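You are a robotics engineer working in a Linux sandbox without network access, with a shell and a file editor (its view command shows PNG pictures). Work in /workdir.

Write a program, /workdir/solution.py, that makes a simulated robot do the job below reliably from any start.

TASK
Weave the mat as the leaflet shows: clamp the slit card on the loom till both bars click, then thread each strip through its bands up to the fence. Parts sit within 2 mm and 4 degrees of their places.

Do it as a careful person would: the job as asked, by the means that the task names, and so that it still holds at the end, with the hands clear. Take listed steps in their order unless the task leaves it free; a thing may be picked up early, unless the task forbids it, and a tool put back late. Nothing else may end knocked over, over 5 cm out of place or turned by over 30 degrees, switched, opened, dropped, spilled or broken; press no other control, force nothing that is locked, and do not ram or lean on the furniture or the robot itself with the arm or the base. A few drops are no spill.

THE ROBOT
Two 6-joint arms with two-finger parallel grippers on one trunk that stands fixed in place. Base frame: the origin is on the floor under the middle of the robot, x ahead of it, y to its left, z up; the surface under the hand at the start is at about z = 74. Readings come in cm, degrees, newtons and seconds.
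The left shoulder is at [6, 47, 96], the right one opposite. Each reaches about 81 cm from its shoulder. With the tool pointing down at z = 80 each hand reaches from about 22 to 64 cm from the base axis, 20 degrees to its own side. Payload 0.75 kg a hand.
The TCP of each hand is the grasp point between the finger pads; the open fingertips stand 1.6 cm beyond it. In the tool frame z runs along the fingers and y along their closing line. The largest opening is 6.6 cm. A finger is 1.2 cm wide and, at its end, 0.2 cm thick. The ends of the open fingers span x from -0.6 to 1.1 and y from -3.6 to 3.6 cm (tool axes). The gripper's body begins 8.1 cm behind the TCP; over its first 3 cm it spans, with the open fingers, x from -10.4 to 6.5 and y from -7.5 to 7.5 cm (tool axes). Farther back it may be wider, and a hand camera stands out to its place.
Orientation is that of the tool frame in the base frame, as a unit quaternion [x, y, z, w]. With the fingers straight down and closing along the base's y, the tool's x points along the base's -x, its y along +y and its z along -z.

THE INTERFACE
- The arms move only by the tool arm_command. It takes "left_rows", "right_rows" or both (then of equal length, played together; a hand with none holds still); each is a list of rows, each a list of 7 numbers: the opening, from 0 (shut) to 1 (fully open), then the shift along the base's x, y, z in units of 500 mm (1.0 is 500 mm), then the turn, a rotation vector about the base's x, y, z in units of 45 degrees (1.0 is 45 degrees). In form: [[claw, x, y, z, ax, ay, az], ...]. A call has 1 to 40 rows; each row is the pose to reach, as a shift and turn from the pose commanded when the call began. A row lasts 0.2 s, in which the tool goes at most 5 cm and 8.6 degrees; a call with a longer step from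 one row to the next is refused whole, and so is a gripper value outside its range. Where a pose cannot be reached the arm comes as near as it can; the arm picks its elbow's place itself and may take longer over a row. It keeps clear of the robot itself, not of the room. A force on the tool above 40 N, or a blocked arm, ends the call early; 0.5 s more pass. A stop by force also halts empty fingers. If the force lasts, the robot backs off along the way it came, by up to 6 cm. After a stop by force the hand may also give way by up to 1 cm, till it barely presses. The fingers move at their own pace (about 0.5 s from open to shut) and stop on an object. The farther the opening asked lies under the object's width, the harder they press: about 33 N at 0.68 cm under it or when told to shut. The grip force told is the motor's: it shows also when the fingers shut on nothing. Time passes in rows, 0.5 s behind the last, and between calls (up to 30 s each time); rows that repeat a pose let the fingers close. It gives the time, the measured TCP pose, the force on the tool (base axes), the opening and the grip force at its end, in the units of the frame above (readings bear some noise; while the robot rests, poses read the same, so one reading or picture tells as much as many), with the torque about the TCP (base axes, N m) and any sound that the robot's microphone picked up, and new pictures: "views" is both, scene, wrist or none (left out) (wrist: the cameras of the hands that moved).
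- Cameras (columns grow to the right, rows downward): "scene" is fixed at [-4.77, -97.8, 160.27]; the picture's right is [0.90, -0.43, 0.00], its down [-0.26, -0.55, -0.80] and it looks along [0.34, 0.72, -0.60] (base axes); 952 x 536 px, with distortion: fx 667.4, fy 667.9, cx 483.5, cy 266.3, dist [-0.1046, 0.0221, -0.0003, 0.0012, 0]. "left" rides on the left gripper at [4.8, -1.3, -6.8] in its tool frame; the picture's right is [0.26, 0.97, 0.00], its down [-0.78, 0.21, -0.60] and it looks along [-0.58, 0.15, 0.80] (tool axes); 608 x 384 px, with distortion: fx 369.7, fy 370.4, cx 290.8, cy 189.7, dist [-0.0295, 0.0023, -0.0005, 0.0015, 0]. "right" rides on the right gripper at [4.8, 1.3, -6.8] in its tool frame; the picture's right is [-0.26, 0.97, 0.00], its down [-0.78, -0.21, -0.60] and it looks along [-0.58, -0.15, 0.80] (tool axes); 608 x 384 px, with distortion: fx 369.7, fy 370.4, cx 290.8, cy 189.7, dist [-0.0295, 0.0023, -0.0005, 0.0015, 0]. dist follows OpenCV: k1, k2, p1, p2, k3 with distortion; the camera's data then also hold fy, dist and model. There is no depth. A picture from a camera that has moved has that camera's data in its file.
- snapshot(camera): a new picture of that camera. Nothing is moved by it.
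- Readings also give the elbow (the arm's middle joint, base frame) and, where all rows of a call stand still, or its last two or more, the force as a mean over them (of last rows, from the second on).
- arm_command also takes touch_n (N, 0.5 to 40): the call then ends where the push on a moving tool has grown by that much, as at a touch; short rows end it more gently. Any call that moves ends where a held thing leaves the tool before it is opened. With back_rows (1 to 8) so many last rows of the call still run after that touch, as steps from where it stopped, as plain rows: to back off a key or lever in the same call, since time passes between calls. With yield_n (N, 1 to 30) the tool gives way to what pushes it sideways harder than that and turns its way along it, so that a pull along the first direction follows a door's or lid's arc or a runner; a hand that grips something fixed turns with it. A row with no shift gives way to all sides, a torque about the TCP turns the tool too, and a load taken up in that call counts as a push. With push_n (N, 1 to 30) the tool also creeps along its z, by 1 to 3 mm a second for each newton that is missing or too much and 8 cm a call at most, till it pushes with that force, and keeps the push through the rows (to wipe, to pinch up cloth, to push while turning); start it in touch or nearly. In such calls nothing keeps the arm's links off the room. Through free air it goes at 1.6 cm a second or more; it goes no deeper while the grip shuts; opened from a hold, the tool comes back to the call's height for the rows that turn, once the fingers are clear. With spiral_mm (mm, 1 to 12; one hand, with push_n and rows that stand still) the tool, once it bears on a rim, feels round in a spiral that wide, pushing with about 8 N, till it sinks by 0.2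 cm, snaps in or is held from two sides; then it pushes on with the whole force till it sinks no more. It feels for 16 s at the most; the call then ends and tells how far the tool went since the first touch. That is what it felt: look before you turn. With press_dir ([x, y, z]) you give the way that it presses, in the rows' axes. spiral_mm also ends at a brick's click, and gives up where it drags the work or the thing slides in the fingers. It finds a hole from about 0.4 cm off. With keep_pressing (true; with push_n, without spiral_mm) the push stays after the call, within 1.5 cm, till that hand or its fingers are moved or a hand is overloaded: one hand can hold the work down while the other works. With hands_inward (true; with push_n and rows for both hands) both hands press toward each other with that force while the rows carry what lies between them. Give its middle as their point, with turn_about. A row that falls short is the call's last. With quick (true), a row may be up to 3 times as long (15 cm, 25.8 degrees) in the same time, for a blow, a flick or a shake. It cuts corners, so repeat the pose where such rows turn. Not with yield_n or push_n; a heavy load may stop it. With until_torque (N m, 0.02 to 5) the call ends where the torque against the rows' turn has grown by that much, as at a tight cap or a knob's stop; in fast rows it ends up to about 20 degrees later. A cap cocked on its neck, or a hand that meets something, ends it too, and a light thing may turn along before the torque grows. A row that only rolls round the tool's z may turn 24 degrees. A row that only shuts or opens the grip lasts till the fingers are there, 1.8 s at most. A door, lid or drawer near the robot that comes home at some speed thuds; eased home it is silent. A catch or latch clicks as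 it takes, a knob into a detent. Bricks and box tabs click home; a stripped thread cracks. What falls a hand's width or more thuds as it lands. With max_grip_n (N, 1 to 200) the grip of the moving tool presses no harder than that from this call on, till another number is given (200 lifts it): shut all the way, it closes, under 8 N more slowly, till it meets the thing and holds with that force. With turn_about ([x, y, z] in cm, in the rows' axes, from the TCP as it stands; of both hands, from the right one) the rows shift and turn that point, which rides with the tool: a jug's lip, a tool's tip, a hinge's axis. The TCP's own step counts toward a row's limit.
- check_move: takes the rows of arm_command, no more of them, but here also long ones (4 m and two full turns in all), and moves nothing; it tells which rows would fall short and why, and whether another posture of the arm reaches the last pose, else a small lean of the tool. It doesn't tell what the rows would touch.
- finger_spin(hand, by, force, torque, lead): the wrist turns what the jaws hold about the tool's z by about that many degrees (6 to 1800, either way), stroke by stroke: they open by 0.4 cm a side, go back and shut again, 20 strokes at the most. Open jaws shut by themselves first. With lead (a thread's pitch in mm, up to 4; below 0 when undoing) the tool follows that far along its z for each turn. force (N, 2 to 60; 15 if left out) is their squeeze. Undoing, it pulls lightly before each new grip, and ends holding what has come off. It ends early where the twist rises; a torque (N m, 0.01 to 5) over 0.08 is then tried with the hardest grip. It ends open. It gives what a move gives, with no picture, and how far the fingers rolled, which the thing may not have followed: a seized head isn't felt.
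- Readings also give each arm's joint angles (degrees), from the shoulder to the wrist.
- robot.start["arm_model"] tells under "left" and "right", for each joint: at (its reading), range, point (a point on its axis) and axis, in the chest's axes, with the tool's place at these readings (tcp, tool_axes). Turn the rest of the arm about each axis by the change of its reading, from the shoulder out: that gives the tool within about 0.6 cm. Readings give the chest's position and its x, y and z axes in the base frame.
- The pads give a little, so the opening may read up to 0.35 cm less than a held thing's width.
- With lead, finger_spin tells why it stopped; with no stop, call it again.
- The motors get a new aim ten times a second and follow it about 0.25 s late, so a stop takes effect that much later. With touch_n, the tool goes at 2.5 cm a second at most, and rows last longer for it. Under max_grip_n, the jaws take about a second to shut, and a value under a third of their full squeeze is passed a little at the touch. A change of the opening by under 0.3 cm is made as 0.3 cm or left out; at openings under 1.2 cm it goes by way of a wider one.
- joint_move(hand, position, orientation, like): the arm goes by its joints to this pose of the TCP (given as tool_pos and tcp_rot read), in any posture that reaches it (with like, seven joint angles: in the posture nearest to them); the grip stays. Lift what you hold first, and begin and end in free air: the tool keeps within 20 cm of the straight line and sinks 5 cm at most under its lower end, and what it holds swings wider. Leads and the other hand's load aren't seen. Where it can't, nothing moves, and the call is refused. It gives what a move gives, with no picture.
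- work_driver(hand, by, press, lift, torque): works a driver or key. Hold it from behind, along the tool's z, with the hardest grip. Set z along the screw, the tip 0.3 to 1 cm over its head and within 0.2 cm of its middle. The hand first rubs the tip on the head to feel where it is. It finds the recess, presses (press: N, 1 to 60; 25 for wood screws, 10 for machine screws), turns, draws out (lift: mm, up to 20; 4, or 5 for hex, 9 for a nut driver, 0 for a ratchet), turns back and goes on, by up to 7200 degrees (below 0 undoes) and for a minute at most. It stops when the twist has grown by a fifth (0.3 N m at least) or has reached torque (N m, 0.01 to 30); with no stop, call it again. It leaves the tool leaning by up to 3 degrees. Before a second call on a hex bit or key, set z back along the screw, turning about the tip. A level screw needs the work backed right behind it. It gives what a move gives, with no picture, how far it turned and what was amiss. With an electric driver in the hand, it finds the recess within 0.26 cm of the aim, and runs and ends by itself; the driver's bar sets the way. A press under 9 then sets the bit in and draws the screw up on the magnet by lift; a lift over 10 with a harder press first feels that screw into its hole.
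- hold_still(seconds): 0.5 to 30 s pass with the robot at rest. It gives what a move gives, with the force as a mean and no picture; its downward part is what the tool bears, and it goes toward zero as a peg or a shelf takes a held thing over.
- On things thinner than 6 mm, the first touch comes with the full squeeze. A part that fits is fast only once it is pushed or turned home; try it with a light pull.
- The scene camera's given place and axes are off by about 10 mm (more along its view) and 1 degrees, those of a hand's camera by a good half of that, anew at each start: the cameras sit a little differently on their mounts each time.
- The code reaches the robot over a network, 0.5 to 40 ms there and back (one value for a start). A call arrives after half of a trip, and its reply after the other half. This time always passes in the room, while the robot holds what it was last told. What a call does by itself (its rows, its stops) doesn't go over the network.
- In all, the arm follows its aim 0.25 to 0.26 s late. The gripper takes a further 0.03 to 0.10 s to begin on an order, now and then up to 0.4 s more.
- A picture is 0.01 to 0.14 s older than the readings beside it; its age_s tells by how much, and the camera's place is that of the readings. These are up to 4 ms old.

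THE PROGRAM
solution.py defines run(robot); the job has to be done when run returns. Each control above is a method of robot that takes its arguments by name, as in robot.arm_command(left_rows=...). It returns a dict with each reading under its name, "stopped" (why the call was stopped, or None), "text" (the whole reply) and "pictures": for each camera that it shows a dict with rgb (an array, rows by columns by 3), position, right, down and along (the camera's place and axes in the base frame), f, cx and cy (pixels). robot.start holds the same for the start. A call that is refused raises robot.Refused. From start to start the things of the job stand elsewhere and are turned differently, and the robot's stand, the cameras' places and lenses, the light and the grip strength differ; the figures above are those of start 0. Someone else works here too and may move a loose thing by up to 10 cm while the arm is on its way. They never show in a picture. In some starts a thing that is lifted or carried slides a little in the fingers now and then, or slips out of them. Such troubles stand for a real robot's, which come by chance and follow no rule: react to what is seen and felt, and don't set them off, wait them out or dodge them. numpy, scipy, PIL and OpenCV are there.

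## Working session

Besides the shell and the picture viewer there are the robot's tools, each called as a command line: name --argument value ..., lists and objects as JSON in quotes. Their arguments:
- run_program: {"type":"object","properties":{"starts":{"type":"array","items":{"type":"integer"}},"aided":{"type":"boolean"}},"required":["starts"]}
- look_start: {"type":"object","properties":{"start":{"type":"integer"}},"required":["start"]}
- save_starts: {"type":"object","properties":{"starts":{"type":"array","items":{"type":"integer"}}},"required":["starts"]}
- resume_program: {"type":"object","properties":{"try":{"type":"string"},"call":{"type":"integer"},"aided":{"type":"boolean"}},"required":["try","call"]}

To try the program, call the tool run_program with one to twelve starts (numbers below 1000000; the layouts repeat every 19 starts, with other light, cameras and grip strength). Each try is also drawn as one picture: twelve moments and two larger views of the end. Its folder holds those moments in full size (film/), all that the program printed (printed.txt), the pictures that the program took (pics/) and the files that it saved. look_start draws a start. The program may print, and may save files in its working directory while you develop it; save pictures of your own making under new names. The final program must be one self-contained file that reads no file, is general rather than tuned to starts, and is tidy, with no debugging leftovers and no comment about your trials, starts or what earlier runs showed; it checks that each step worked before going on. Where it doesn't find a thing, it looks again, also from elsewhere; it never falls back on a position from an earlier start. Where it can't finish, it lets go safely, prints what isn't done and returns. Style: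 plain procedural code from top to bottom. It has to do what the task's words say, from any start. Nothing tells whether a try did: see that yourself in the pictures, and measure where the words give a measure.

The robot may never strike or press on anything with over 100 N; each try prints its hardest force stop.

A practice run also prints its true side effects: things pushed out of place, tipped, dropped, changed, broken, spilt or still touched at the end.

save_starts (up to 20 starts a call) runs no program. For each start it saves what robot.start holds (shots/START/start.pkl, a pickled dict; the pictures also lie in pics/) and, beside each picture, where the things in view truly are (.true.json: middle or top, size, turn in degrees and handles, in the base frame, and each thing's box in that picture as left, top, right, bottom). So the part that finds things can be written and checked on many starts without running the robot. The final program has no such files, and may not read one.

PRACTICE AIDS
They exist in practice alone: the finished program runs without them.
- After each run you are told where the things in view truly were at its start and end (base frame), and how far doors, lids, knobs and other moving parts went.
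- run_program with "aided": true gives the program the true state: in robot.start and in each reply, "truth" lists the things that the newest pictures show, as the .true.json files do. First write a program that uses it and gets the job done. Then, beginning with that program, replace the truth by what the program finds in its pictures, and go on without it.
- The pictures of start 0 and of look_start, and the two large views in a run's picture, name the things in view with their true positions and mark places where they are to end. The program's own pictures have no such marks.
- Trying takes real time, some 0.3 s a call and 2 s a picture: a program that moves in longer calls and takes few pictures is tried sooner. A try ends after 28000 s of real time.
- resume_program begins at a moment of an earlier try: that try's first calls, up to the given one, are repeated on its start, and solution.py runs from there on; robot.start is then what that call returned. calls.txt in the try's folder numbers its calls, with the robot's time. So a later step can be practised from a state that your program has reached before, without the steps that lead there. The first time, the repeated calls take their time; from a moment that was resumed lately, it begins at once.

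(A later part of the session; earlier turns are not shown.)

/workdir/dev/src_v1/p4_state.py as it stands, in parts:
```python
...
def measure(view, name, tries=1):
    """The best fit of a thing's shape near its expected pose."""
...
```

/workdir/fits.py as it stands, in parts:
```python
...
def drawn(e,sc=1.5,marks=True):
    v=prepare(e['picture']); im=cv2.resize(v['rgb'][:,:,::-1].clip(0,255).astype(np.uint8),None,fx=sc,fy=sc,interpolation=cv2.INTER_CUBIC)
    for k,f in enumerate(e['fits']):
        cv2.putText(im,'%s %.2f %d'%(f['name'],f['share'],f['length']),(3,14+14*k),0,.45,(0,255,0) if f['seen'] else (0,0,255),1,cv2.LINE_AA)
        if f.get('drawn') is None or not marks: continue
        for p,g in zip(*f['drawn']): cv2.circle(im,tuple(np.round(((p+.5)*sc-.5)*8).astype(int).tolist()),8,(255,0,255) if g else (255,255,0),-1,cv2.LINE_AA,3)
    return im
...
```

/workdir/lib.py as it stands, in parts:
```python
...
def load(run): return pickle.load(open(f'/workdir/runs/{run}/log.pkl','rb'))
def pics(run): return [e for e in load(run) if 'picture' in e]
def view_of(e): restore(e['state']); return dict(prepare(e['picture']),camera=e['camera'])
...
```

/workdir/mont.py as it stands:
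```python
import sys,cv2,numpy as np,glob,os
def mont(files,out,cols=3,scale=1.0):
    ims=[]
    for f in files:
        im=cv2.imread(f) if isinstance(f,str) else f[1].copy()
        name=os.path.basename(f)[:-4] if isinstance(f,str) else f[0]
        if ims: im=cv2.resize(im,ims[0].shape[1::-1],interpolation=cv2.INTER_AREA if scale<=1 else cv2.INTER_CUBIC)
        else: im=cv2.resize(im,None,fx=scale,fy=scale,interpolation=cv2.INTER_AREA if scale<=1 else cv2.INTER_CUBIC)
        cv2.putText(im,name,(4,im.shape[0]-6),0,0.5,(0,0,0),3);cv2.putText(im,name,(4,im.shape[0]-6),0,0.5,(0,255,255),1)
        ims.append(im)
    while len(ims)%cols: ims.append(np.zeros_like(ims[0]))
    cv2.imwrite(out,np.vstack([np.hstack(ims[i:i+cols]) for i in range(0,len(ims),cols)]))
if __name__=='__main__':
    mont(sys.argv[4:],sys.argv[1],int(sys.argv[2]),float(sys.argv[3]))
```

```bash
cd /workdir && cat src/x_common.py src/x_common2.py src/x5.py src/x7.py
```

```text
def from_truth(truth):
    cnt={}
    for t in truth:
        n=t['name']
        if 'yaw' not in t: continue
        T=frame(t['centre'][:2]+[t['foot_top_z'][0]])@turn('z',(t['yaw']+90)*DEG); s=[.3,.3,.04,.002,.002,.02]
        if n=='slit card': k,f='card',card_faces()
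        elif n=='clamp bar': k,f='bar',bar_faces()
        elif n.endswith('strip'): k,f=n.split()[0],strip_faces(n.split()[0])
        elif n=='weaving loom':
            k,f='loom',loom_faces(); T=T@shift(0,.5,0); declare('board',T,np.zeros(6)); MODEL['board']=build(board_faces(),5); T=T@shift(z=LOOM_HEIGHT)
        else: continue
        cnt[k]=cnt.get(k,0)+1; name=k if k in('loom','card') else f'{k} {cnt[k]}'
        declare(name,T,s); MODEL[name]=build(f)
def things(): return ['loom']+[n for n in MODEL if n not in HANDS+('board','loom')]
def look(hand,reply=None,tries=2):
    v=take_view(hand,reply); seen=[n for n in things() if track(v,n,tries)]; say('look',hand,seen); return seen
def down(yaw=0,tilt=0,toward=0):
    return turn('z',toward*DEG)@turn('y',-tilt*DEG)@turn('z',(yaw-toward)*DEG)@turn('y',np.pi)
def jgo(hand,T,pace=4.,**o):
    q=joints_at(hand,T); assert q is not None,(hand,show(T),joints_for(inv(SHOULDER[hand])@T))
    n=int(np.abs(q-JOINTS[hand]).max()/(12*DEG))+1
    return follow(hand,list(np.linspace(JOINTS[hand],q,n+1)[1:]),pace,**o)
def aimcam(hand,target,dist,R):
    M=POSE[hand+' camera']; p=np.array(target)-apply(R@M,dist*unit([0,-.1,1])); return frame(p)@R
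def az(hand,p): d=np.array(p)-SHOULDER[hand][:3,3]; return np.arctan2(d[1],d[0])/DEG
def view_at(hand,target,dist,yaw,tilt,side=0):
    a=az(hand,target)
    for t in range(tilt,70,5):
        T=aimcam(hand,target,dist,down(a+yaw,t,a+side))
        if joints_at(hand,T) is not None: break
    say('view',hand,T[:3,3],t)
    return look(hand,jgo(hand,T,views='wrist'))
def park(hand): jgo(hand,shift(32,36 if hand=='left' else -36,100)@down())
def settle(hand,T,pts=((0,0,1),),tol=.06,n=6,**o):
    for i in range(n):
        glide(hand,T,**o); e=apply(where(hand),pts)-apply(T,pts)
        if np.abs(e).max()<tol: break
    say('settle',hand,i+1,e.ravel())
def calib(robot):
    V=calibrate_start(robot); from_truth(robot.start['truth']); K=where('loom')[:3,3]
    park('right')
    for h in HANDS:
        for yaw,tilt,d in((0,5,30),(60,20,22),(-60,20,22)): view_at(h,K,d,yaw,tilt)
        park(h); say(h,POSE[h+' arm']/DEG,show(inv(SHOULDER[h])@POSE[h+' base']))
    return K
TIP=shift(-.35,0,-1.6)
def grip(at,yaw,lean,roll=0): return frame(at)@shift(z=.5*abs(np.sin(lean*DEG)))@turn('z',yaw*DEG)@turn('x',roll*DEG)@turn('y',np.pi-lean*DEG)@TIP
def pts_of(name,T=None):
    p=MODEL[name]['points']; return apply(where(name) if T is None else T,p[::len(p)//40])
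def watch(hand,pts,d,facing=None,work=()):
    return look(hand,travel(hand,viewpoint(hand,pts,d,facing,work),views='wrist'))
def feasible(hand,T,boxes):
    q=joints_at(hand,T)
    if q is None or q[2]<-60*DEG: return False
    c,r=spheres(hand,q); return room((c[:BODY],r[:BODY]),boxes)>.3
def choose(hand,name,cands,goals):
    b=obstacles(hand)
    for c in cands:
        G=grip(*c)
        if all(feasible(hand,shift(z=z)@T@G,b) for T in [where(name)]+goals for z in(0,5)): say('grip',name,c); return G
    raise Trouble('no grip')
def pick(hand,name,G,gap):
    if name not in look(hand,travel(hand,shift(z=5)@where(name)@G,views='wrist')):
        T=where(name); refresh(name)
        if np.linalg.norm((where(name)-T)[:3,3])>1: raise Trouble('moved')
        declare(name,T,[.05,.05,.05,.01,.01,.01])
    CLAW[hand]=gap/6.6
    settle(hand,shift(z=2)@where(name)@G,tol=.15)
    settle(hand,where(name)@G); look(hand)
    set_fingers(hand,0); say('gap',GAP[hand],show(inv(where(name)@G)@where(hand)))
    attach(name,hand); loosen(name,[.1,.1,.1,.02,.02,.02],G)
    glide(hand,shift(z=4.8)@where(hand))
def lower(hand,name,goal,holes,r=0):
    pts=apply(POSE[name],holes)
    settle(hand,where('loom')@shift(z=1.6)@goal@inv(POSE[name]),pts,.1,8); look(OTHER[hand])
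    for z in(1.4,1.2,1.,.8,.5,.1)[:6-(r>6)]:
        glide(hand,where('loom')@shift(z=z)@goal@inv(POSE[name]),free=z>1.2); say(z,show(inv(goal)@where(name,'loom')),FORCE[hand])
        if z in(1.,.5): take_view(OTHER[hand])
    take_view(OTHER[hand])
def release(hand,name,gap):
    attach(name,'loom'); set_fingers(hand,gap); loosen(name,[.1,.1,.2,.02,.02,.01]); glide(hand,shift(z=4)@where(hand)); set_fingers(hand,6.6)
    look(OTHER[hand]); say(name,show(where(name,'loom')))
GIVE=DEG*np.array([.3,.16,.16,.8,.8,.8])
def press(hand,name):
    top=apply(where(name),[0,0,BAR_HEIGHT]); b=obstacles(hand)
    for lean in range(0,60,3):
        T=frame(top)@grip([0,0,0],heading_to(hand,top)/DEG,lean)
        if feasible(hand,T,b): break
    say('press lean',lean); CLAW[hand]=0
    travel(hand,shift(z=3)@T); settle(hand,shift(z=.4)@T,tol=.1); glide(hand,T,free=False); take_view(OTHER[hand])
    a0=AIM[hand]; P=link_poses(JOINTS[hand]); tq=joint_motions(P)[:3].T@(P[6][:3,:3].T@[0,0,-.01])
    for f in(5,10,15,20,25,30,36,42,50,58,66):
        r=play(hand,[a0+GIVE*tq*f]*2); say('press',f,where(hand)[:3,3]-T[:3,3],FORCE[hand])
        if FORCE[hand][2]>29 or r.get('heard'): break
    take_view(OTHER[hand]); play(hand,[a0]); glide(hand,shift(z=4)@T); set_fingers(hand,6.6)
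    loosen(name,[.1,.1,.2,.02,.02,.01]); loosen('loom',[.1,.1,0,0,0,.01]); look(OTHER[hand]); say(name,show(where(name,'loom')),show(where('loom')))
LEANS=sorted(range(-60,61,5),key=abs)
def do_card():
    watch('left',pts_of('card'),24)
    G=choose('left','card',[([-CARD_HALF,0,.5],y,l) for l in LEANS for y in(-90,)],[where('loom')]); pick('left','card',G,2.)
    W=where('loom')@shift(z=3.2)@inv(POSE['card'])
    watch('right',pts_of('card',where('loom')@shift(z=1.5)),22,work=[W]); look('right',travel('left',W) and None); say('in hand',show(G@POSE['card']))
    lower('left','card',np.eye(4),flat(rect(-PEG_X,PEG_X,-PEG_Y,PEG_Y),0)[::2]); release('left','card',2.)
def do_bar(name,hand,x,rolls=(0,5,10,15,20,25,30,35,40)):
    goal=shift(x,0,STOCK); s=1 if hand=='left' else -1
    watch(hand,pts_of(name),20)
    G=choose(hand,name,[([0,y*s,.3+.8*abs(np.sin(r*DEG))],-90*s,l,r*s) for r in rolls for l in LEANS if abs(l)+r<=66 for y in(0,2,3.5)],[where('loom')@goal]); pick(hand,name,G,2.6)
    loosen(name,[.1,.1,.1,.01,.2,.01]); take_view(hand); tilt(name)
    W=where('loom')@goal@shift(z=3.2)@inv(POSE[name])
    watch(OTHER[hand],pts_of(name,W@POSE[name]),18,work=[W]); travel(hand,W); look(OTHER[hand]); say('in hand',show(G@POSE[name]),GAP[hand])
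    tilt(name)
    for r in range(0,30,2):
        g=goal@shift(z=.3)@turn('y',-r*DEG)@shift(z=-.3)
        if joints_at(hand,where('loom')@g@shift(.5,0,1)@inv(POSE[name])) is not None: break
    say('place roll',r)
    lower(hand,name,g,[(0,-5,0),(0,5,0)],r); tilt(name); release(hand,name,2.6); tilt(name); press(hand,name); tilt(name)
def tilt(name):
    c=[t for t in DEBUG['reply'].get('truth',[]) if 'bar' in t['name']]
    if c: t=min(c,key=lambda t:np.linalg.norm(t['centre']-where(name)[:3,3])); say('TRUE',t['centre'],t['yaw'],t['tilt'],t['foot_top_z'],GAP)
def do_strip(name,lane,dz=0,steps=None):
    hand='right'; goal=shift(lane_x(lane),FENCE_Y-STRIP_HALF,PLATE_HEIGHT+dz); L=lambda y,z=0:where('loom')@goal@shift(0,y-FENCE_Y,z)
    watch(hand,pts_of(name),20)
    G=choose(hand,name,[([0,-STRIP_HALF,.5],y,l) for l in LEANS for y in(0,180)],[L(-8),L(FENCE_Y)]); pick(hand,name,G,2.)
    look(hand); say('in hand',show(G@POSE[name]))
    W=lambda y,z=0:L(y,z)@inv(POSE[name])
    travel(hand,W(-7.8,1.5)); watch('left',apply(L(-7),flat(rect(-1.5,1.5,3,12)+rect(-1,1,7,9),0)),15,facing=[1,-.6,-.9],work=[W(-8),W(0)]); say('in hand',show(G@POSE[name]))
    pts=apply(POSE[name],[(0,8,0),(0,-8,0)])
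    settle(hand,W(-7.8,.3),pts,.12); settle(hand,W(-7.6),pts,.12,3,free=False); look('left')
    for y in steps or list(np.arange(-6.5,8,1.))+[FENCE_Y]:
        if y==.5: watch('left',apply(L(8),flat(rect(-1.5,1.5,0,9)+rect(-1,1,3,7),0)),15,work=[W(0),W(8.5)])
        glide(hand,W(y),.7,free=False); say(y,(apply(where(name,'loom'),[(0,8.2,0),(0,-8.2,0)])-goal[:3,3]).ravel(),FORCE[hand])
        if y in(-4.5,-1.5,1.5,4.5): take_view('left')
    take_view('left'); release(hand,name,1.6)
def refresh(name):
    kind=name.split()[0]; full={'card':'slit card','bar':'clamp bar'}.get(kind,kind+' card strip'); c=[]
    for cam in('scene',)+HANDS:
        r=ROBOT['robot'].snapshot(camera=cam); DEBUG['n']+=1; c+=[t for t in r['truth'] if t['name']==full]
    t=min(c,key=lambda t:np.linalg.norm(t['centre'][:2]-where(name)[:2,3]))
    T=frame(t['centre'][:2]+[t['foot_top_z'][0]])@turn('z',(t['yaw']+90)*DEG)
    if kind=='bar' and T[0,0]<0: T=T@turn('z',np.pi)
    say('refresh',name,t); declare(name,T,[.3,.3,.1,.01,.01,.02])
def attempt(name,f,*a):
    for i in range(3):
        try: refresh(name); return f(name,*a)
        except Trouble as e:
            say('TROUBLE',e)
            for h in HANDS:
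                for n in held_by(h): attach(n,None)
                set_fingers(h,6.6)
                if where(h)[2,3]<85: glide(h,shift(z=4)@where(h))
def run(robot):
    try:
        K=calib(robot)
        attempt('card',lambda n:do_card())
        bars=sorted(['bar 1','bar 2'],key=lambda n:where(n)[1,3])
        x=PEG_X*(1 if K[1]>0 else -1); attempt(bars[0],do_bar,'right',-x); attempt(bars[1],do_bar,'left',x)
        good=[n for n in things() if n.split()[0] in('red','blue','yellow') and where(n)[0,0]>.9 and where(n)[2,3]>74.7]
        for n,lane in zip(good,(5,)): attempt(n,do_strip,lane)
    finally: finish_log()
def refresh(name):
    kind=name.split()[0]; full={'card':'slit card','bar':'clamp bar'}.get(kind,kind+' card strip'); c=[]
    for cam in('scene',)+HANDS:
        r=ROBOT['robot'].snapshot(camera=cam); DEBUG['n']+=1; c+=[t for t in r['truth'] if t['name']==full]
    t=min(c,key=lambda t:np.linalg.norm(t['centre'][:2]-where(name)[:2,3]))
    T=frame(t['centre'][:2]+[t['foot_top_z'][0]])@turn('z',(t['yaw']+90)*DEG)
    if kind=='bar' and T[0,0]<0: T=T@turn('z',np.pi)
    say('refresh',name,t); declare(name,T,[.3,.3,.1,.01,.01,.02])
def attempt(name,f,*a):
    for i in range(3):
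        try: refresh(name); return f(name,*a)
        except Trouble as e:
            say('TROUBLE',e)
            for h in HANDS:
                for n in held_by(h): attach(n,None)
                set_fingers(h,6.6)
                if where(h)[2,3]<85: glide(h,shift(z=4)@where(h))
def run(robot):
    try:
        K=calib(robot)
        attempt('card',lambda n:do_card())
        bars=sorted(['bar 1','bar 2'],key=lambda n:where(n)[1,3])
        x=PEG_X*(1 if K[1]>0 else -1); attempt(bars[0],do_bar,'right',-x); attempt(bars[1],do_bar,'left',x)
        good=[n for n in things() if n.split()[0] in('red','blue','yellow') and where(n)[0,0]>.9 and where(n)[2,3]>74.7]
        attempt(good[0],probe)
    finally: finish_log()

def probe(name):
    hand='right'; L=lambda lane,y,z=0,t=0,x=0:where('loom')@shift(lane_x(lane)+x,y,PLATE_HEIGHT+z)@turn('x',(z-t)/16.4)@shift(0,-STRIP_HALF)
    watch(hand,pts_of(name),20)
    G=choose(hand,name,[([0,-STRIP_HALF,.5],y,l) for l in LEANS if abs(l)>=10 for y in(0,180)],[L(4,-8),L(4,FENCE_Y)]); pick(hand,name,G,2.)
    look(hand); W=lambda *a:L(*a)@inv(POSE[name])
    travel(hand,W(2,-7.8,1.5,1.5)); watch('left',apply(L(2,-7),flat(rect(-1.5,3.5,3,18)+rect(-1,1,7,9),0)),16,facing=[1,-.6,-.9],work=[W(2,-8),W(2,0),W(2,8.5),W(3,8.5)])
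    for z,t,x in[(0,0,0),(-.1,-.1,0),(-.25,-.25,0),(-.15,0,0),(-.3,.1,0),(-.5,.3,0),(0,.25,0),(.12,.12,0),(.15,0,0),(-.15,0,.4),(-.15,0,-.4)]:
        for lane in(2,3):
            pts=apply(POSE[name],[(0,8,0),(0,-8,0)]); loosen(name,[.02,.02,.02,.005,.005,.01],shift(0,-8.2,.5))
            glide(hand,W(lane,-8.5,.4,.4,x)); look('left'); settle(hand,W(lane,-8.5,.3,.3,x),pts,.12,3); glide(hand,W(lane,-8,z,t,x),free=False); out=[]; zs=[]
            for y in np.arange(-7.5,8,1.):
                glide(hand,W(lane,y,z,t,x),.7,free=False); p=apply(where(name,'loom'),(0,8.2,0)); out.append(int(10*(y-p[1]))); zs.append(int(100*(p[2]-PLATE_HEIGHT)))
                if y-p[1]>1.: take_view('left'); break
            say('PROBE',lane,z,t,x,'JAM %.1f'%p[1] if y-p[1]>1 else 'ok',*out,'|',*zs)
            glide(hand,W(lane,-8.5),1.5,free=False)
```

```bash
cd /workdir && cat lib.py fake.py fits.py t3.py; ls runs; ls shots/0 shots/0/*
```

```text
import glob,sys
sys.path.insert(0,'dev')
exec(''.join(open(f).read() for f in sorted(glob.glob('/workdir/src/p[0-9]*.py'))))
from mont import mont
np.set_printoptions(precision=2,suppress=True,linewidth=200)
def faces_for(n):
    k=n.split()[0]
    if k in HANDS: return finger_faces(GAP[k])
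    return {'loom':loom_faces,'card':card_faces,'bar':bar_faces,'board':board_faces}[k]() if k in('loom','card','bar','board') else strip_faces(k)
def restore(s):
    for k in('POSE','PARENT','SLOT','JOINTS','GAP','AIM','CLAW','BIAS','BAND'): globals()[k].clear(); globals()[k].update(s[k])
    COV[:]=s['COV']; MODEL.clear()
    for n in s['MODEL']: MODEL[n]=build(faces_for(n),.1 if n in HANDS else 5 if n=='board' else .3)
def load(run): return pickle.load(open(f'/workdir/runs/{run}/log.pkl','rb'))
def pics(run): return [e for e in load(run) if 'picture' in e]
def view_of(e): restore(e['state']); return dict(prepare(e['picture']),camera=e['camera'])
def bgr(v): return np.ascontiguousarray(v['rgb'][:,:,::-1].clip(0,255).astype(np.uint8))
# runs solution.py against a stub robot to catch plain bugs
import pickle,sys,json,numpy as np
from scipy.spatial.transform import Rotation as Rot
class R:
    class Refused(Exception): pass
    def __init__(s,n):
        s.start=pickle.load(open(f'shots/{n}/start.pkl','rb')); s.start['truth']=json.load(open(f'shots/{n}/pics/000_scene.true.json'))['things']; s.r=dict(s.start); s.n=0
    def joint_move(s,hand,position,orientation): s.r=dict(s.r,**{hand+'_tool_pos':position,hand+'_tcp_rot':orientation}); return s.r
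    def snapshot(s,camera): return s.r
    def arm_command(s,**k):
        s.r=dict(s.r)
        for h in('left','right'):
            if h+'_rows' in k:
                rows=np.array(k[h+'_rows']); w=rows[-1]; assert len(rows)<=40
                a=np.vstack([np.zeros(7),rows]); assert np.linalg.norm(np.diff(a[:,1:4],axis=0),axis=1).max()<=.1
                Rs=Rot.from_rotvec(a[:,4:]*np.pi/4); assert (Rs[1:]*Rs[:-1].inv()).magnitude().max()<np.radians(8.6)
                s.r[h+'_tool_pos']=np.array(s.r[h+'_tool_pos'])+50*w[1:4]; s.r[h+'_tcp_rot']=(Rot.from_rotvec(w[4:]*np.pi/4)*Rot.from_quat(s.r[h+'_tcp_rot'])).as_quat(); s.r[h+'_finger_gap']=w[0]*6.6; s.r['time']+=.2*len(rows)+.5
        return s.r
g={}; exec(open('solution.py').read(),g); g['finish_log']=lambda:0
if len(sys.argv)>2: g['track']=lambda *a,**k:True
g['run'](R(int(sys.argv[1])))
import pickle,sys,cv2,numpy as np
sys.path.insert(0,'dev')
from mont import mont
from vis import prepare
def drawn(e,sc=1.5,marks=True):
    v=prepare(e['picture']); im=cv2.resize(v['rgb'][:,:,::-1].clip(0,255).astype(np.uint8),None,fx=sc,fy=sc,interpolation=cv2.INTER_CUBIC)
    for k,f in enumerate(e['fits']):
        cv2.putText(im,'%s %.2f %d'%(f['name'],f['share'],f['length']),(3,14+14*k),0,.45,(0,255,0) if f['seen'] else (0,0,255),1,cv2.LINE_AA)
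        if f.get('drawn') is None or not marks: continue
        for p,g in zip(*f['drawn']): cv2.circle(im,tuple(np.round(((p+.5)*sc-.5)*8).astype(int).tolist()),8,(255,0,255) if g else (255,255,0),-1,cv2.LINE_AA,3)
    return im
if __name__=='__main__':
    L=[e for e in pickle.load(open(f'runs/{sys.argv[1]}/log.pkl','rb')) if 'picture' in e]
    if len(sys.argv)==2:
        for i,e in enumerate(L): print(i,'#%d'%e['n'],e['camera'],' '.join('%s:%.2f/%d%s'%(f['name'].replace(' ',''),f['share'],f['length'],'' if f['seen'] else '!') for f in e['fits']))
    else:
        ids=eval(sys.argv[2]); cols=int(sys.argv[3]); sc=float(sys.argv[4])
        mont([('%d #%d'%(i,L[i]['n']),drawn(L[i],sc,len(sys.argv)<6)) for i in ids],'my/a.png',cols,1)
from lib import *
rng=np.random.default_rng(1); out=[]
for run,last in(('009_start8',170),('009_start4',154),('010_start17',170),('010_start7',170),('009_start2',155),('008_start1',145)):
    for e in pics(run)[9:]:
        if e['n']>last or not e['fits']: continue
        v=view_of(e)
        for f in e['fits']:
            n=f['name']
            if f['due']<200: continue
            m=measure(v,n,2); out.append((run,e['n'],n,0,m['share'],m['length'],m['due'],f['share']))
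            T=POSE[n]; d=rng.uniform(1.2,4)*rng.choice([-1,1]); POSE[n]=T@(shift(0,d) if rng.random()<.6 else shift(*unit(rng.normal(size=2))*d)); m=measure(v,n,2); POSE[n]=T
            out.append((run,e['n'],n,1,m['share'],m['length'],m['due'],d))
pickle.dump(out,open('dev/t3.pkl','wb'))
for k in('loom','card','bar','red','blue','yellow'):
    for dec in(0,1):
        s=np.array([o[4] for o in out if o[2].startswith(k) and o[3]==dec and o[6]>150]); print(k,dec,len(s),np.percentile(s,[0,2,5,10,25,50,75,90,95,98,100]))
for o in out:
    if (o[3]==0 and o[4]<.5 and o[6]>150): print(o[:4],np.round(o[4:],2))
002_start7
003_start2
003_start7
004_start17
004_start8
005_start7
006_start7
007_start1
007_start18
007_start7
007_start9
008_start1
008_start18
008_start7
009_start2
009_start4
009_start5
009_start8
010_start10
010_start12
010_start17
010_start7
shots/0/start.pkl

shots/0:
pics
start.pkl

shots/0/pics:
000_left.json
000_left.png
000_left.true.json
000_right.json
000_right.png
000_right.true.json
000_scene.json
000_scene.png
000_scene.true.json
```

View /workdir/start0/pics/000_scene.png

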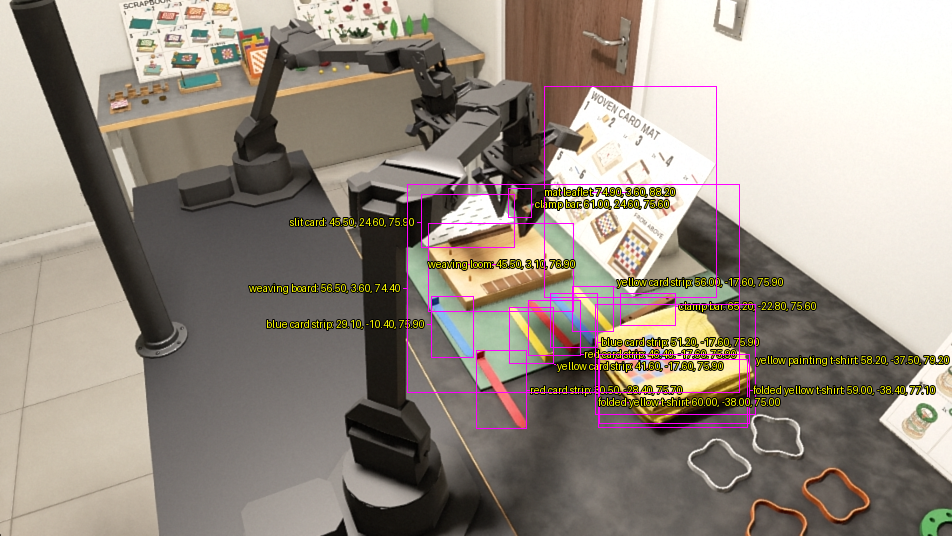

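```bash
cd /workdir && cat mont.py && python3 -c "
import sys,cv2
sys.path.insert(0,'dev')
from mont import mont
L=[]
for s in (0,2,3,5,15,17):
    for c in ('left','right'):
        L.append(('%d %s'%(s,c),cv2.imread(f'shots/{s}/pics/000_{c}.png')))
mont(L,'my/a.png',4,.8)
"
```

```text
import sys,cv2,numpy as np,glob,os
def mont(files,out,cols=3,scale=1.0):
    ims=[]
    for f in files:
        im=cv2.imread(f) if isinstance(f,str) else f[1].copy()
        name=os.path.basename(f)[:-4] if isinstance(f,str) else f[0]
        if ims: im=cv2.resize(im,ims[0].shape[1::-1],interpolation=cv2.INTER_AREA if scale<=1 else cv2.INTER_CUBIC)
        else: im=cv2.resize(im,None,fx=scale,fy=scale,interpolation=cv2.INTER_AREA if scale<=1 else cv2.INTER_CUBIC)
        cv2.putText(im,name,(4,im.shape[0]-6),0,0.5,(0,0,0),3);cv2.putText(im,name,(4,im.shape[0]-6),0,0.5,(0,255,255),1)
        ims.append(im)
    while len(ims)%cols: ims.append(np.zeros_like(ims[0]))
    cv2.imwrite(out,np.vstack([np.hstack(ims[i:i+cols]) for i in range(0,len(ims),cols)]))
if __name__=='__main__':
    mont(sys.argv[4:],sys.argv[1],int(sys.argv[2]),float(sys.argv[3]))
```

View /workdir/my/a.png

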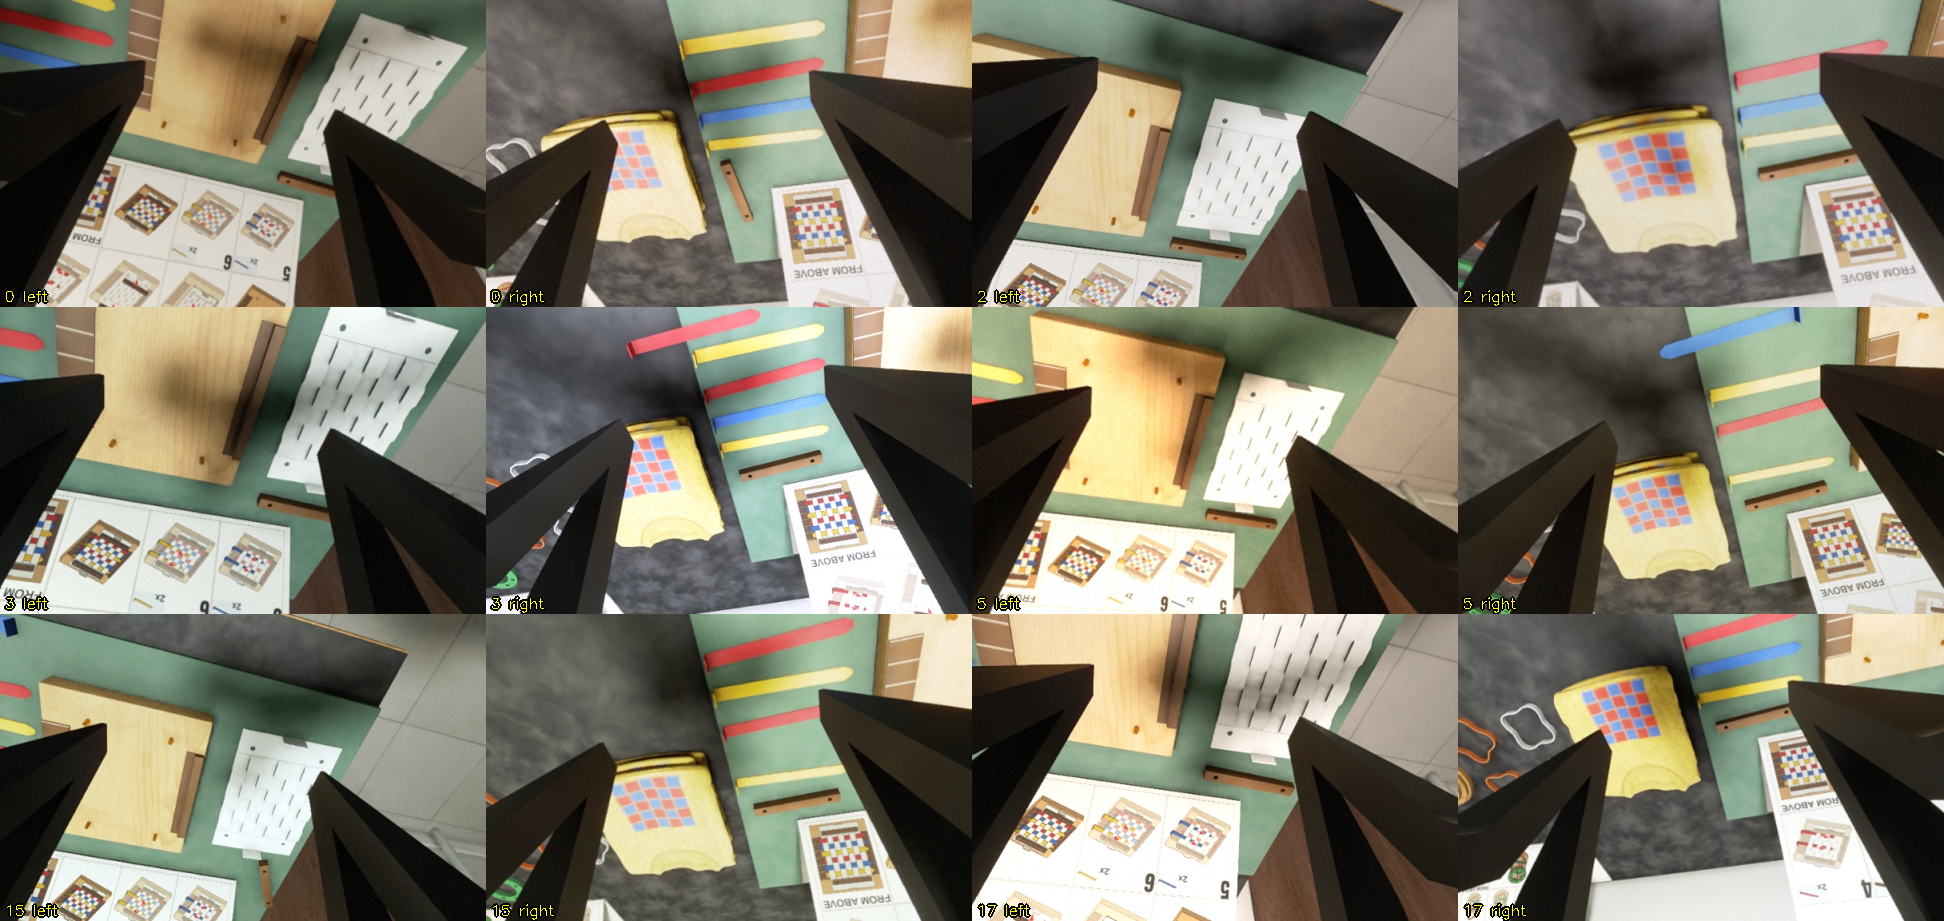

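```bash
cd /workdir && export OPENBLAS_NUM_THREADS=1 && cat > t4.py <<'E'
from lib import *
from fits import drawn
out=pickle.load(open('dev/t3.pkl','rb'))
bad=[o for o in out if o[3]==0 and o[4]<.5 and o[6]>150]
print(len(bad),[ (o[2]) for o in bad])
sel=[o for o in bad if o[2]=='loom'][::3][:5]+[o for o in bad if o[2]!='loom'][::4][:4]
ims=[]
for o in sel:
    e=[e for e in pics(o[0]) if e['n']==o[1]][0]; v=view_of(e); m=measure(v,o[2],2)
    e=dict(e,fits=[dict(m,name=o[2],seen=True)]); ims.append(('%s %d'%o[:2],drawn(e,1.05)))
mont(ims,'my/a.png',3,1)
E
sed -i 's/^from vis import prepare/from vis import prepare as prep0/; s/v=prepare(e/v=prep0(e/' fits.py; python3 t4.py
```

```text
36 ['loom', 'bar 1', 'blue 1', 'loom', 'red 1', 'loom', 'bar 2', 'bar 2', 'bar 2', 'bar 1', 'loom', 'loom', 'red 1', 'yellow 2', 'loom', 'loom', 'bar 2', 'bar 2', 'loom', 'loom', 'loom', 'loom', 'loom', 'loom', 'loom', 'loom', 'yellow 1', 'loom', 'yellow 1', 'loom', 'loom', 'card', 'red 1', 'loom', 'bar 2', 'bar 2']
```

View /workdir/my/a.png

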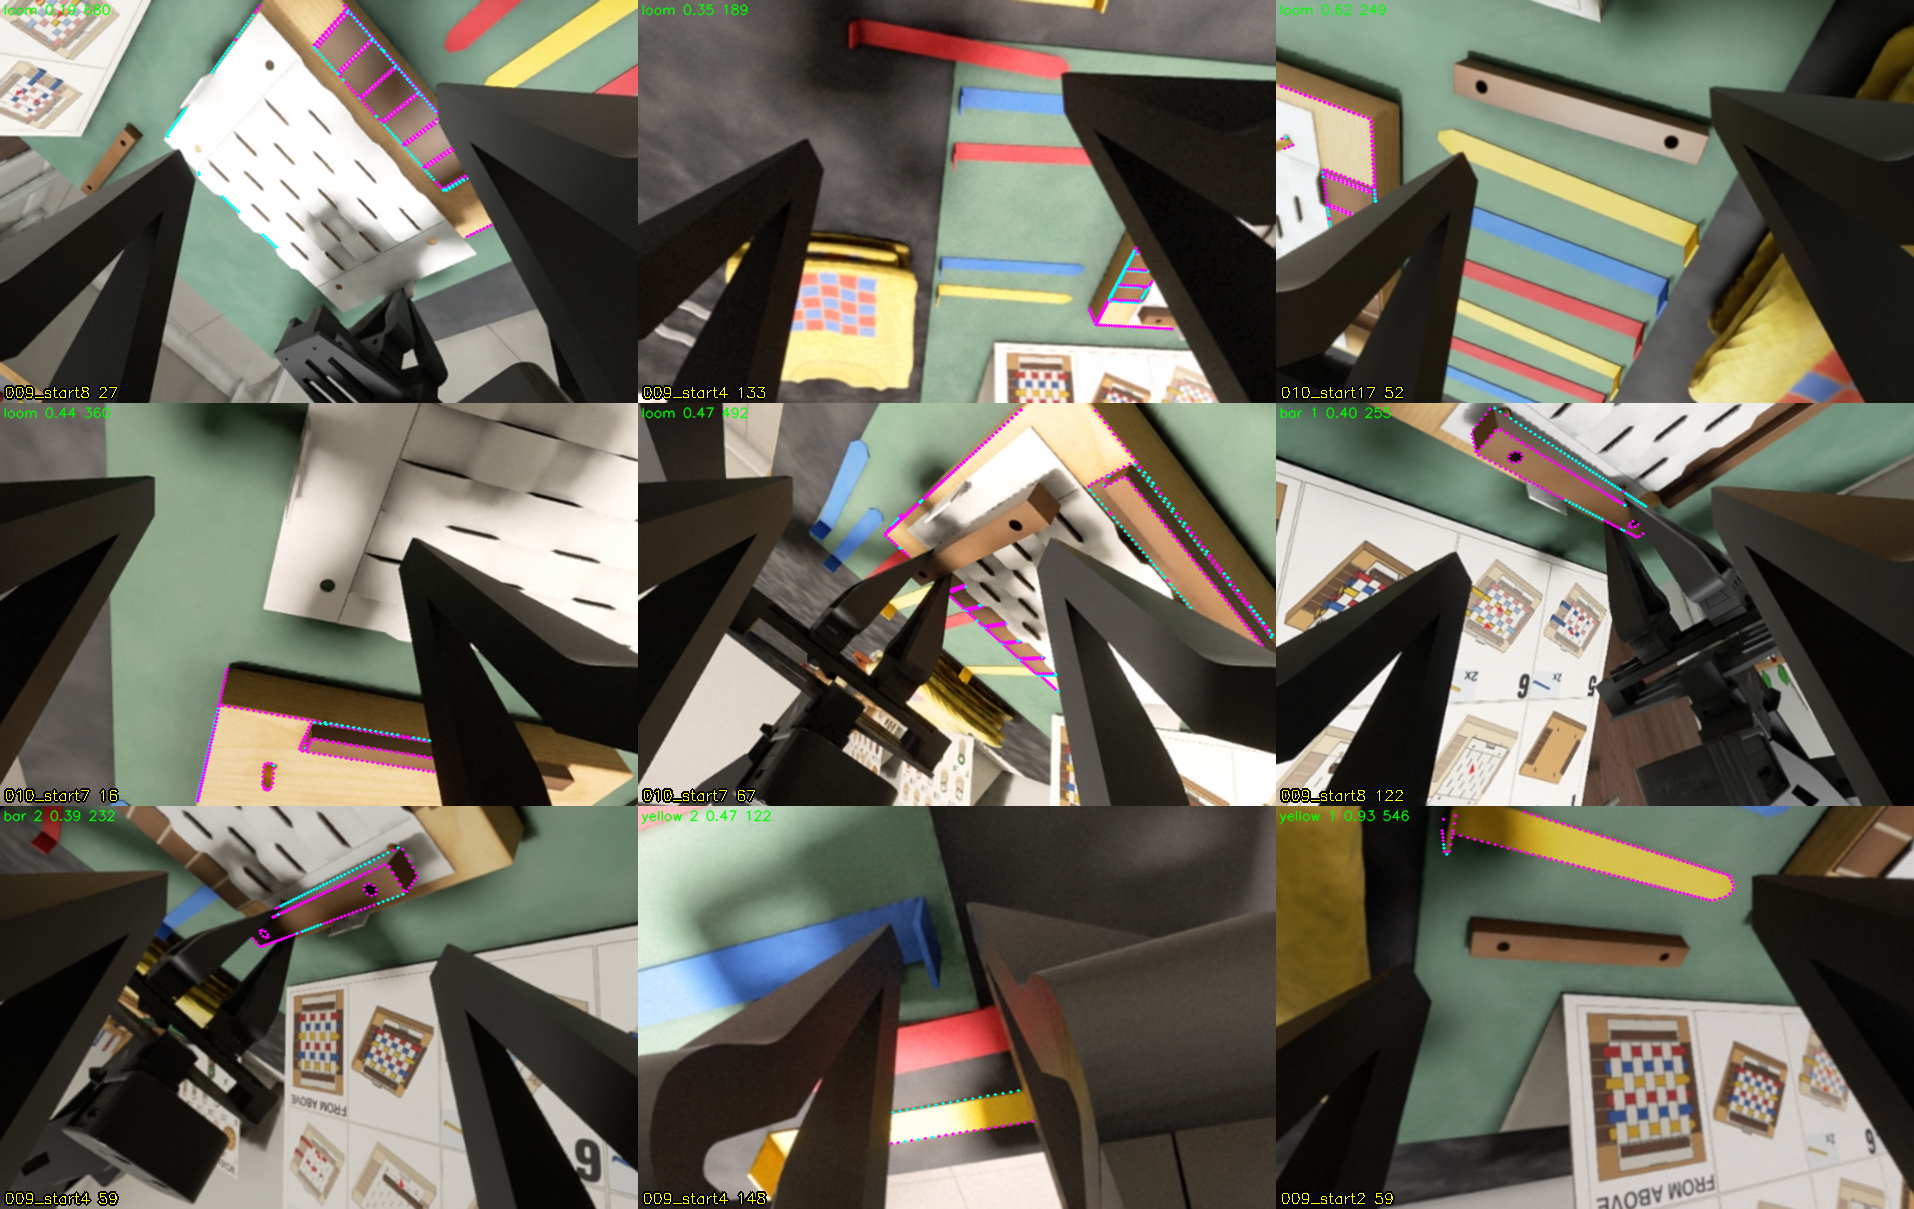

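```bash
cd /workdir
for r in runs/008* runs/009* runs/010*; do echo $r; cat $r/said.txt $r/printed.txt 2>/dev/null | grep -E 'in hand|grip ' | cut -c8-100; done | head -120
```

```text
runs/008_start1
#15 grip card ([-11.2, 0, 0.5], -90, 0)
#25 in hand [-0.08, -0.07, -0.17, 0.06, 0.41, 0.1]
#46 grip bar 2 ([0, -2, np.float64(0.35)], 90, 5, 0)
#63 in hand [0.0, -0.05, -0.2, -0.33, 0.37, 0.3] 1.48
#102 grip bar 1 ([0, 2, np.float64(0.35)], -90, 30, 0)
#115 in hand [-0.01, -0.0, -0.0, 0.2, -1.75, -0.24] 1.48
#153 grip bar 1 ([0, 2, np.float64(0.35)], -90, 30, 0)
#178 grip bar 1 ([0, 2, np.float64(0.35)], -90, 35, 0)
#198 in hand [-0.42, 0.05, -2.03, 0.18, 1.1, -0.33] 0.0
#250 grip red 1 ([0, -8.2, 0.5], 0, 0)
#262 in hand [0.09, 0.03, -0.01, 0.2, -0.31, 0.27]
#264 in hand [-0.03, -0.02, 0.11, 0.44, -0.22, 0.42]
#298 grip yellow 1 ([0, -8.2, 0.5], 0, 0)
#307 in hand [0.03, -0.07, -0.02, -0.08, -0.44, -0.0]
#309 in hand [-0.02, -0.06, 0.06, 0.5, 0.11, 0.27]
#343 grip red 2 ([0, -8.2, 0.5], 0, 0)
#352 in hand [0.14, -0.08, -0.1, -0.42, -0.01, -0.33]
#354 in hand [0.08, -0.06, -0.0, 0.25, 0.02, 0.05]
runs/008_start18
#15 grip card ([-11.2, 0, 0.5], -90, 0)
#24 in hand [-0.08, -0.09, -0.07, -0.03, 0.41, 0.1]
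#43 grip bar 2 ([0, 0, np.float64(0.35)], 90, 0, 0)
#59 in hand [0.04, -0.0, 0.17, -0.23, -0.06, -0.12] 1.49
#96 grip bar 1 ([0, 2, np.float64(0.35)], -90, 30, 0)
#114 in hand [0.15, -0.19, 0.26, -1.21, -2.99, -0.29] 1.49
#121 grip bar 1 ([0, 2, np.float64(0.35)], -90, 30, 0)
#143 in hand [0.09, 0.45, 0.05, 3.42, -1.17, 0.53] 1.49
#187 grip red 1 ([0, -8.2, 0.5], 0, 0)
#197 in hand [0.12, -0.07, -0.1, -0.12, 0.51, -0.16]
#199 in hand [0.13, -0.07, -0.11, -0.03, 0.84, -0.14]
#232 grip blue 1 ([0, -8.2, 0.5], 0, 0)
#244 in hand [0.02, -0.05, -0.03, -0.27, -0.03, -0.06]
#246 in hand [0.02, -0.05, -0.03, -0.27, -0.03, -0.06]
#280 grip yellow 1 ([0, -8.2, 0.5], 0, 0)
#292 in hand [0.03, 0.04, 0.0, -0.2, -0.3, 0.1]
#294 in hand [0.03, 0.05, 0.02, -0.17, -0.31, 0.11]
runs/008_start7
#15 grip card ([-11.2, 0, 0.5], -90, 0)
#29 in hand [-0.08, -0.07, -0.06, -0.17, 0.28, 0.06]
#49 grip bar 2 ([0, -2, np.float64(0.35)], 90, 15, 0)
#72 in hand [0.12, -0.01, 0.2, -0.27, -0.73, -0.5] 1.48
#110 grip bar 1 ([0, 2, np.float64(0.35)], -90, 20, 0)
#121 grip bar 1 ([0, 2, np.float64(0.35)], -90, 20, 0)
#131 in hand [-0.09, 0.1, 0.03, -0.22, -1.51, -0.12] 1.48
#169 grip bar 1 ([0, 2, np.float64(0.35)], -90, 20, 0)
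#192 grip red 1 ([0, -8.2, 0.5], 0, 0)
#202 in hand [0.03, -0.09, -0.12, -0.23, 0.07, -0.06]
#204 in hand [0.01, -0.08, -0.11, -0.04, -0.07, 0.08]
#238 grip blue 1 ([0, -8.2, 0.5], 0, 0)
#249 in hand [0.03, -0.06, -0.02, 0.2, 0.52, 0.09]
#251 in hand [0.06, -0.08, -0.09, -0.12, 0.39, -0.11]
#285 grip yellow 1 ([0, -8.2, 0.5], 0, 0)
#294 in hand [0.03, -0.08, 0.0, -0.11, -0.06, 0.04]
#296 in hand [0.02, -0.08, 0.02, 0.03, 0.19, 0.08]
runs/009_start2
#15 grip card ([-11.2, 0, 0.5], -90, 10)
#28 in hand [-0.07, 0.02, -0.14, -0.13, 0.5, -0.0]
#71 grip bar 1 ([0, 3.5, np.float64(0.6380946093925596)], -90, 10, 25)
#80 grip bar 1 ([0, 3.5, np.float64(0.6380946093925596)], -90, 15, 25)
#95 in hand [0.27, -0.22, 0.02, 1.31, -22.0, 0.56] 1.47
#132 grip red 1 ([0, -8.2, 0.5], 180, -30)
#145 in hand [-0.12, -0.03, -0.12, 0.15, 0.91, -0.65]
#147 in hand [-0.18, -0.04, -0.14, -0.42, -0.08, -0.09]
runs/009_start4
#15 grip card ([-11.2, 0, 0.5], -90, 15)
#26 in hand [-0.1, -0.03, -0.17, -0.18, 0.23, -0.09]
#46 grip bar 2 ([0, -3.5, np.float64(0.43891854213354425)], 90, 15, -10)
#57 in hand [0.04, -0.09, 0.21, -0.4, -10.47, -0.16] 1.48
#91 grip bar 1 ([0, 3.5, np.float64(0.5070552360820166)], -90, 20, 15)
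#103 in hand [0.22, 0.05, 0.14, 0.37, -15.31, 0.88] 1.48
#137 grip blue 1 ([0, -8.2, 0.5], 180, -5)
#151 in hand [-0.0, -0.09, -0.0, -0.02, -0.1, -0.03]
#153 in hand [0.0, -0.08, 0.01, 0.05, -0.0, -0.07]
runs/009_start5
#15 grip card ([-11.2, 0, 0.5], -90, 0)
#28 in hand [-0.05, -0.05, -0.32, -0.32, 0.34, -0.01]
#47 grip bar 2 ([0, -3.5, np.float64(0.6380946093925596)], 90, 5, -25)
#57 grip bar 2 ([0, 0, np.float64(0.6380946093925596)], 90, 20, -25)
#73 in hand [-0.1, -0.11, -0.2, -0.97, -23.76, 0.71] 1.48
runs/009_start8
#15 grip card ([-11.2, 0, 0.5], -90, 0)
#27 in hand [-0.06, -0.07, -0.05, -0.0, 0.23, 0.01]
#47 grip bar 2 ([0, -3.5, np.float64(0.573616114660535)], 90, 5, -20)
#62 in hand [-0.09, -0.29, -0.22, 0.19, -19.94, -1.18] 1.5
#100 grip bar 1 ([0, 3.5, np.float64(0.36972459419812653)], -90, 25, 5)
#116 in hand [0.03, 0.05, -0.07, 0.82, -3.53, 0.26] 1.5
#153 grip red 1 ([0, -8.2, 0.5], 180, -30)
#167 in hand [0.12, -0.04, 0.13, 0.57, -0.52, -0.09]
#169 in hand [0.12, -0.06, 0.14, 0.34, -0.29, -0.12]
runs/010_start10
#15 grip card ([-11.2, 0, 0.5], -90, 5)
#26 in hand [-0.06, -0.11, -0.05, 0.41, 0.23, -0.09]
#46 grip bar 2 ([0, -3.5, np.float64(0.3)], 90, 10, 0)
#64 in hand [0.06, -0.15, -0.16, -3.51, -0.81, -0.16] 1.49
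#103 grip bar 1 ([0, 3.5, np.float64(0.3)], -90, 25, 0)
#121 grip bar 1 ([0, 3.5, np.float64(0.36972459419812653)], -90, 10, 5)
#141 in hand [0.05, 0.19, -0.33, 0.72, -2.13, -0.0] 1.51
#187 grip red 1 ([0, -8.2, 0.5], 0, -10)
runs/010_start12
#15 grip card ([-11.2, 0, 0.5], -90, 0)
#26 in hand [-0.08, -0.1, 0.08, 0.13, 0.25, 0.09]
#51 grip bar 2 ([0, 0, np.float64(0.43891854213354425)], 90, 20, -10)
#67 in hand [0.05, -0.02, 0.15, 0.11, -7.69, -0.15] 1.5
runs/010_start17
#15 grip card ([-11.2, 0, 0.5], -90, 0)
#26 in hand [-0.08, 0.06, -0.02, 0.63, 0.36, 0.08]
#52 grip bar 2 ([0, -2, np.float64(0.3)], 90, 0, 0)
#69 in hand [0.06, 0.02, 0.04, 0.25, -0.41, -0.32] 1.48
#106 grip bar 1 ([0, 2, np.float64(0.3)], -90, 0, 0)
#116 in hand [0.04, 0.07, 0.08, 0.5, -0.1, 0.16] 1.48
#153 grip red 1 ([0, -8.2, 0.5], 0, -10)
runs/010_start7
#15 grip card ([-11.2, 0, 0.5], -90, 0)
#26 in hand [-0.09, 0.04, -0.0, 0.25, 0.27, 0.12]
#45 grip bar 2 ([0, -3.5, np.float64(0.3)], 90, 10, 0)
#62 in hand [0.03, 0.11, 0.07, -1.87, -0.02, 0.22] 1.48
#100 grip bar 1 ([0, 3.5, np.float64(0.3)], -90, 15, 0)
#115 in hand [-0.0, 0.01, -0.02, 0.6, -0.71, 0.33] 1.48
#154 grip red 1 ([0, -8.2, 0.5], 180, -10)
```

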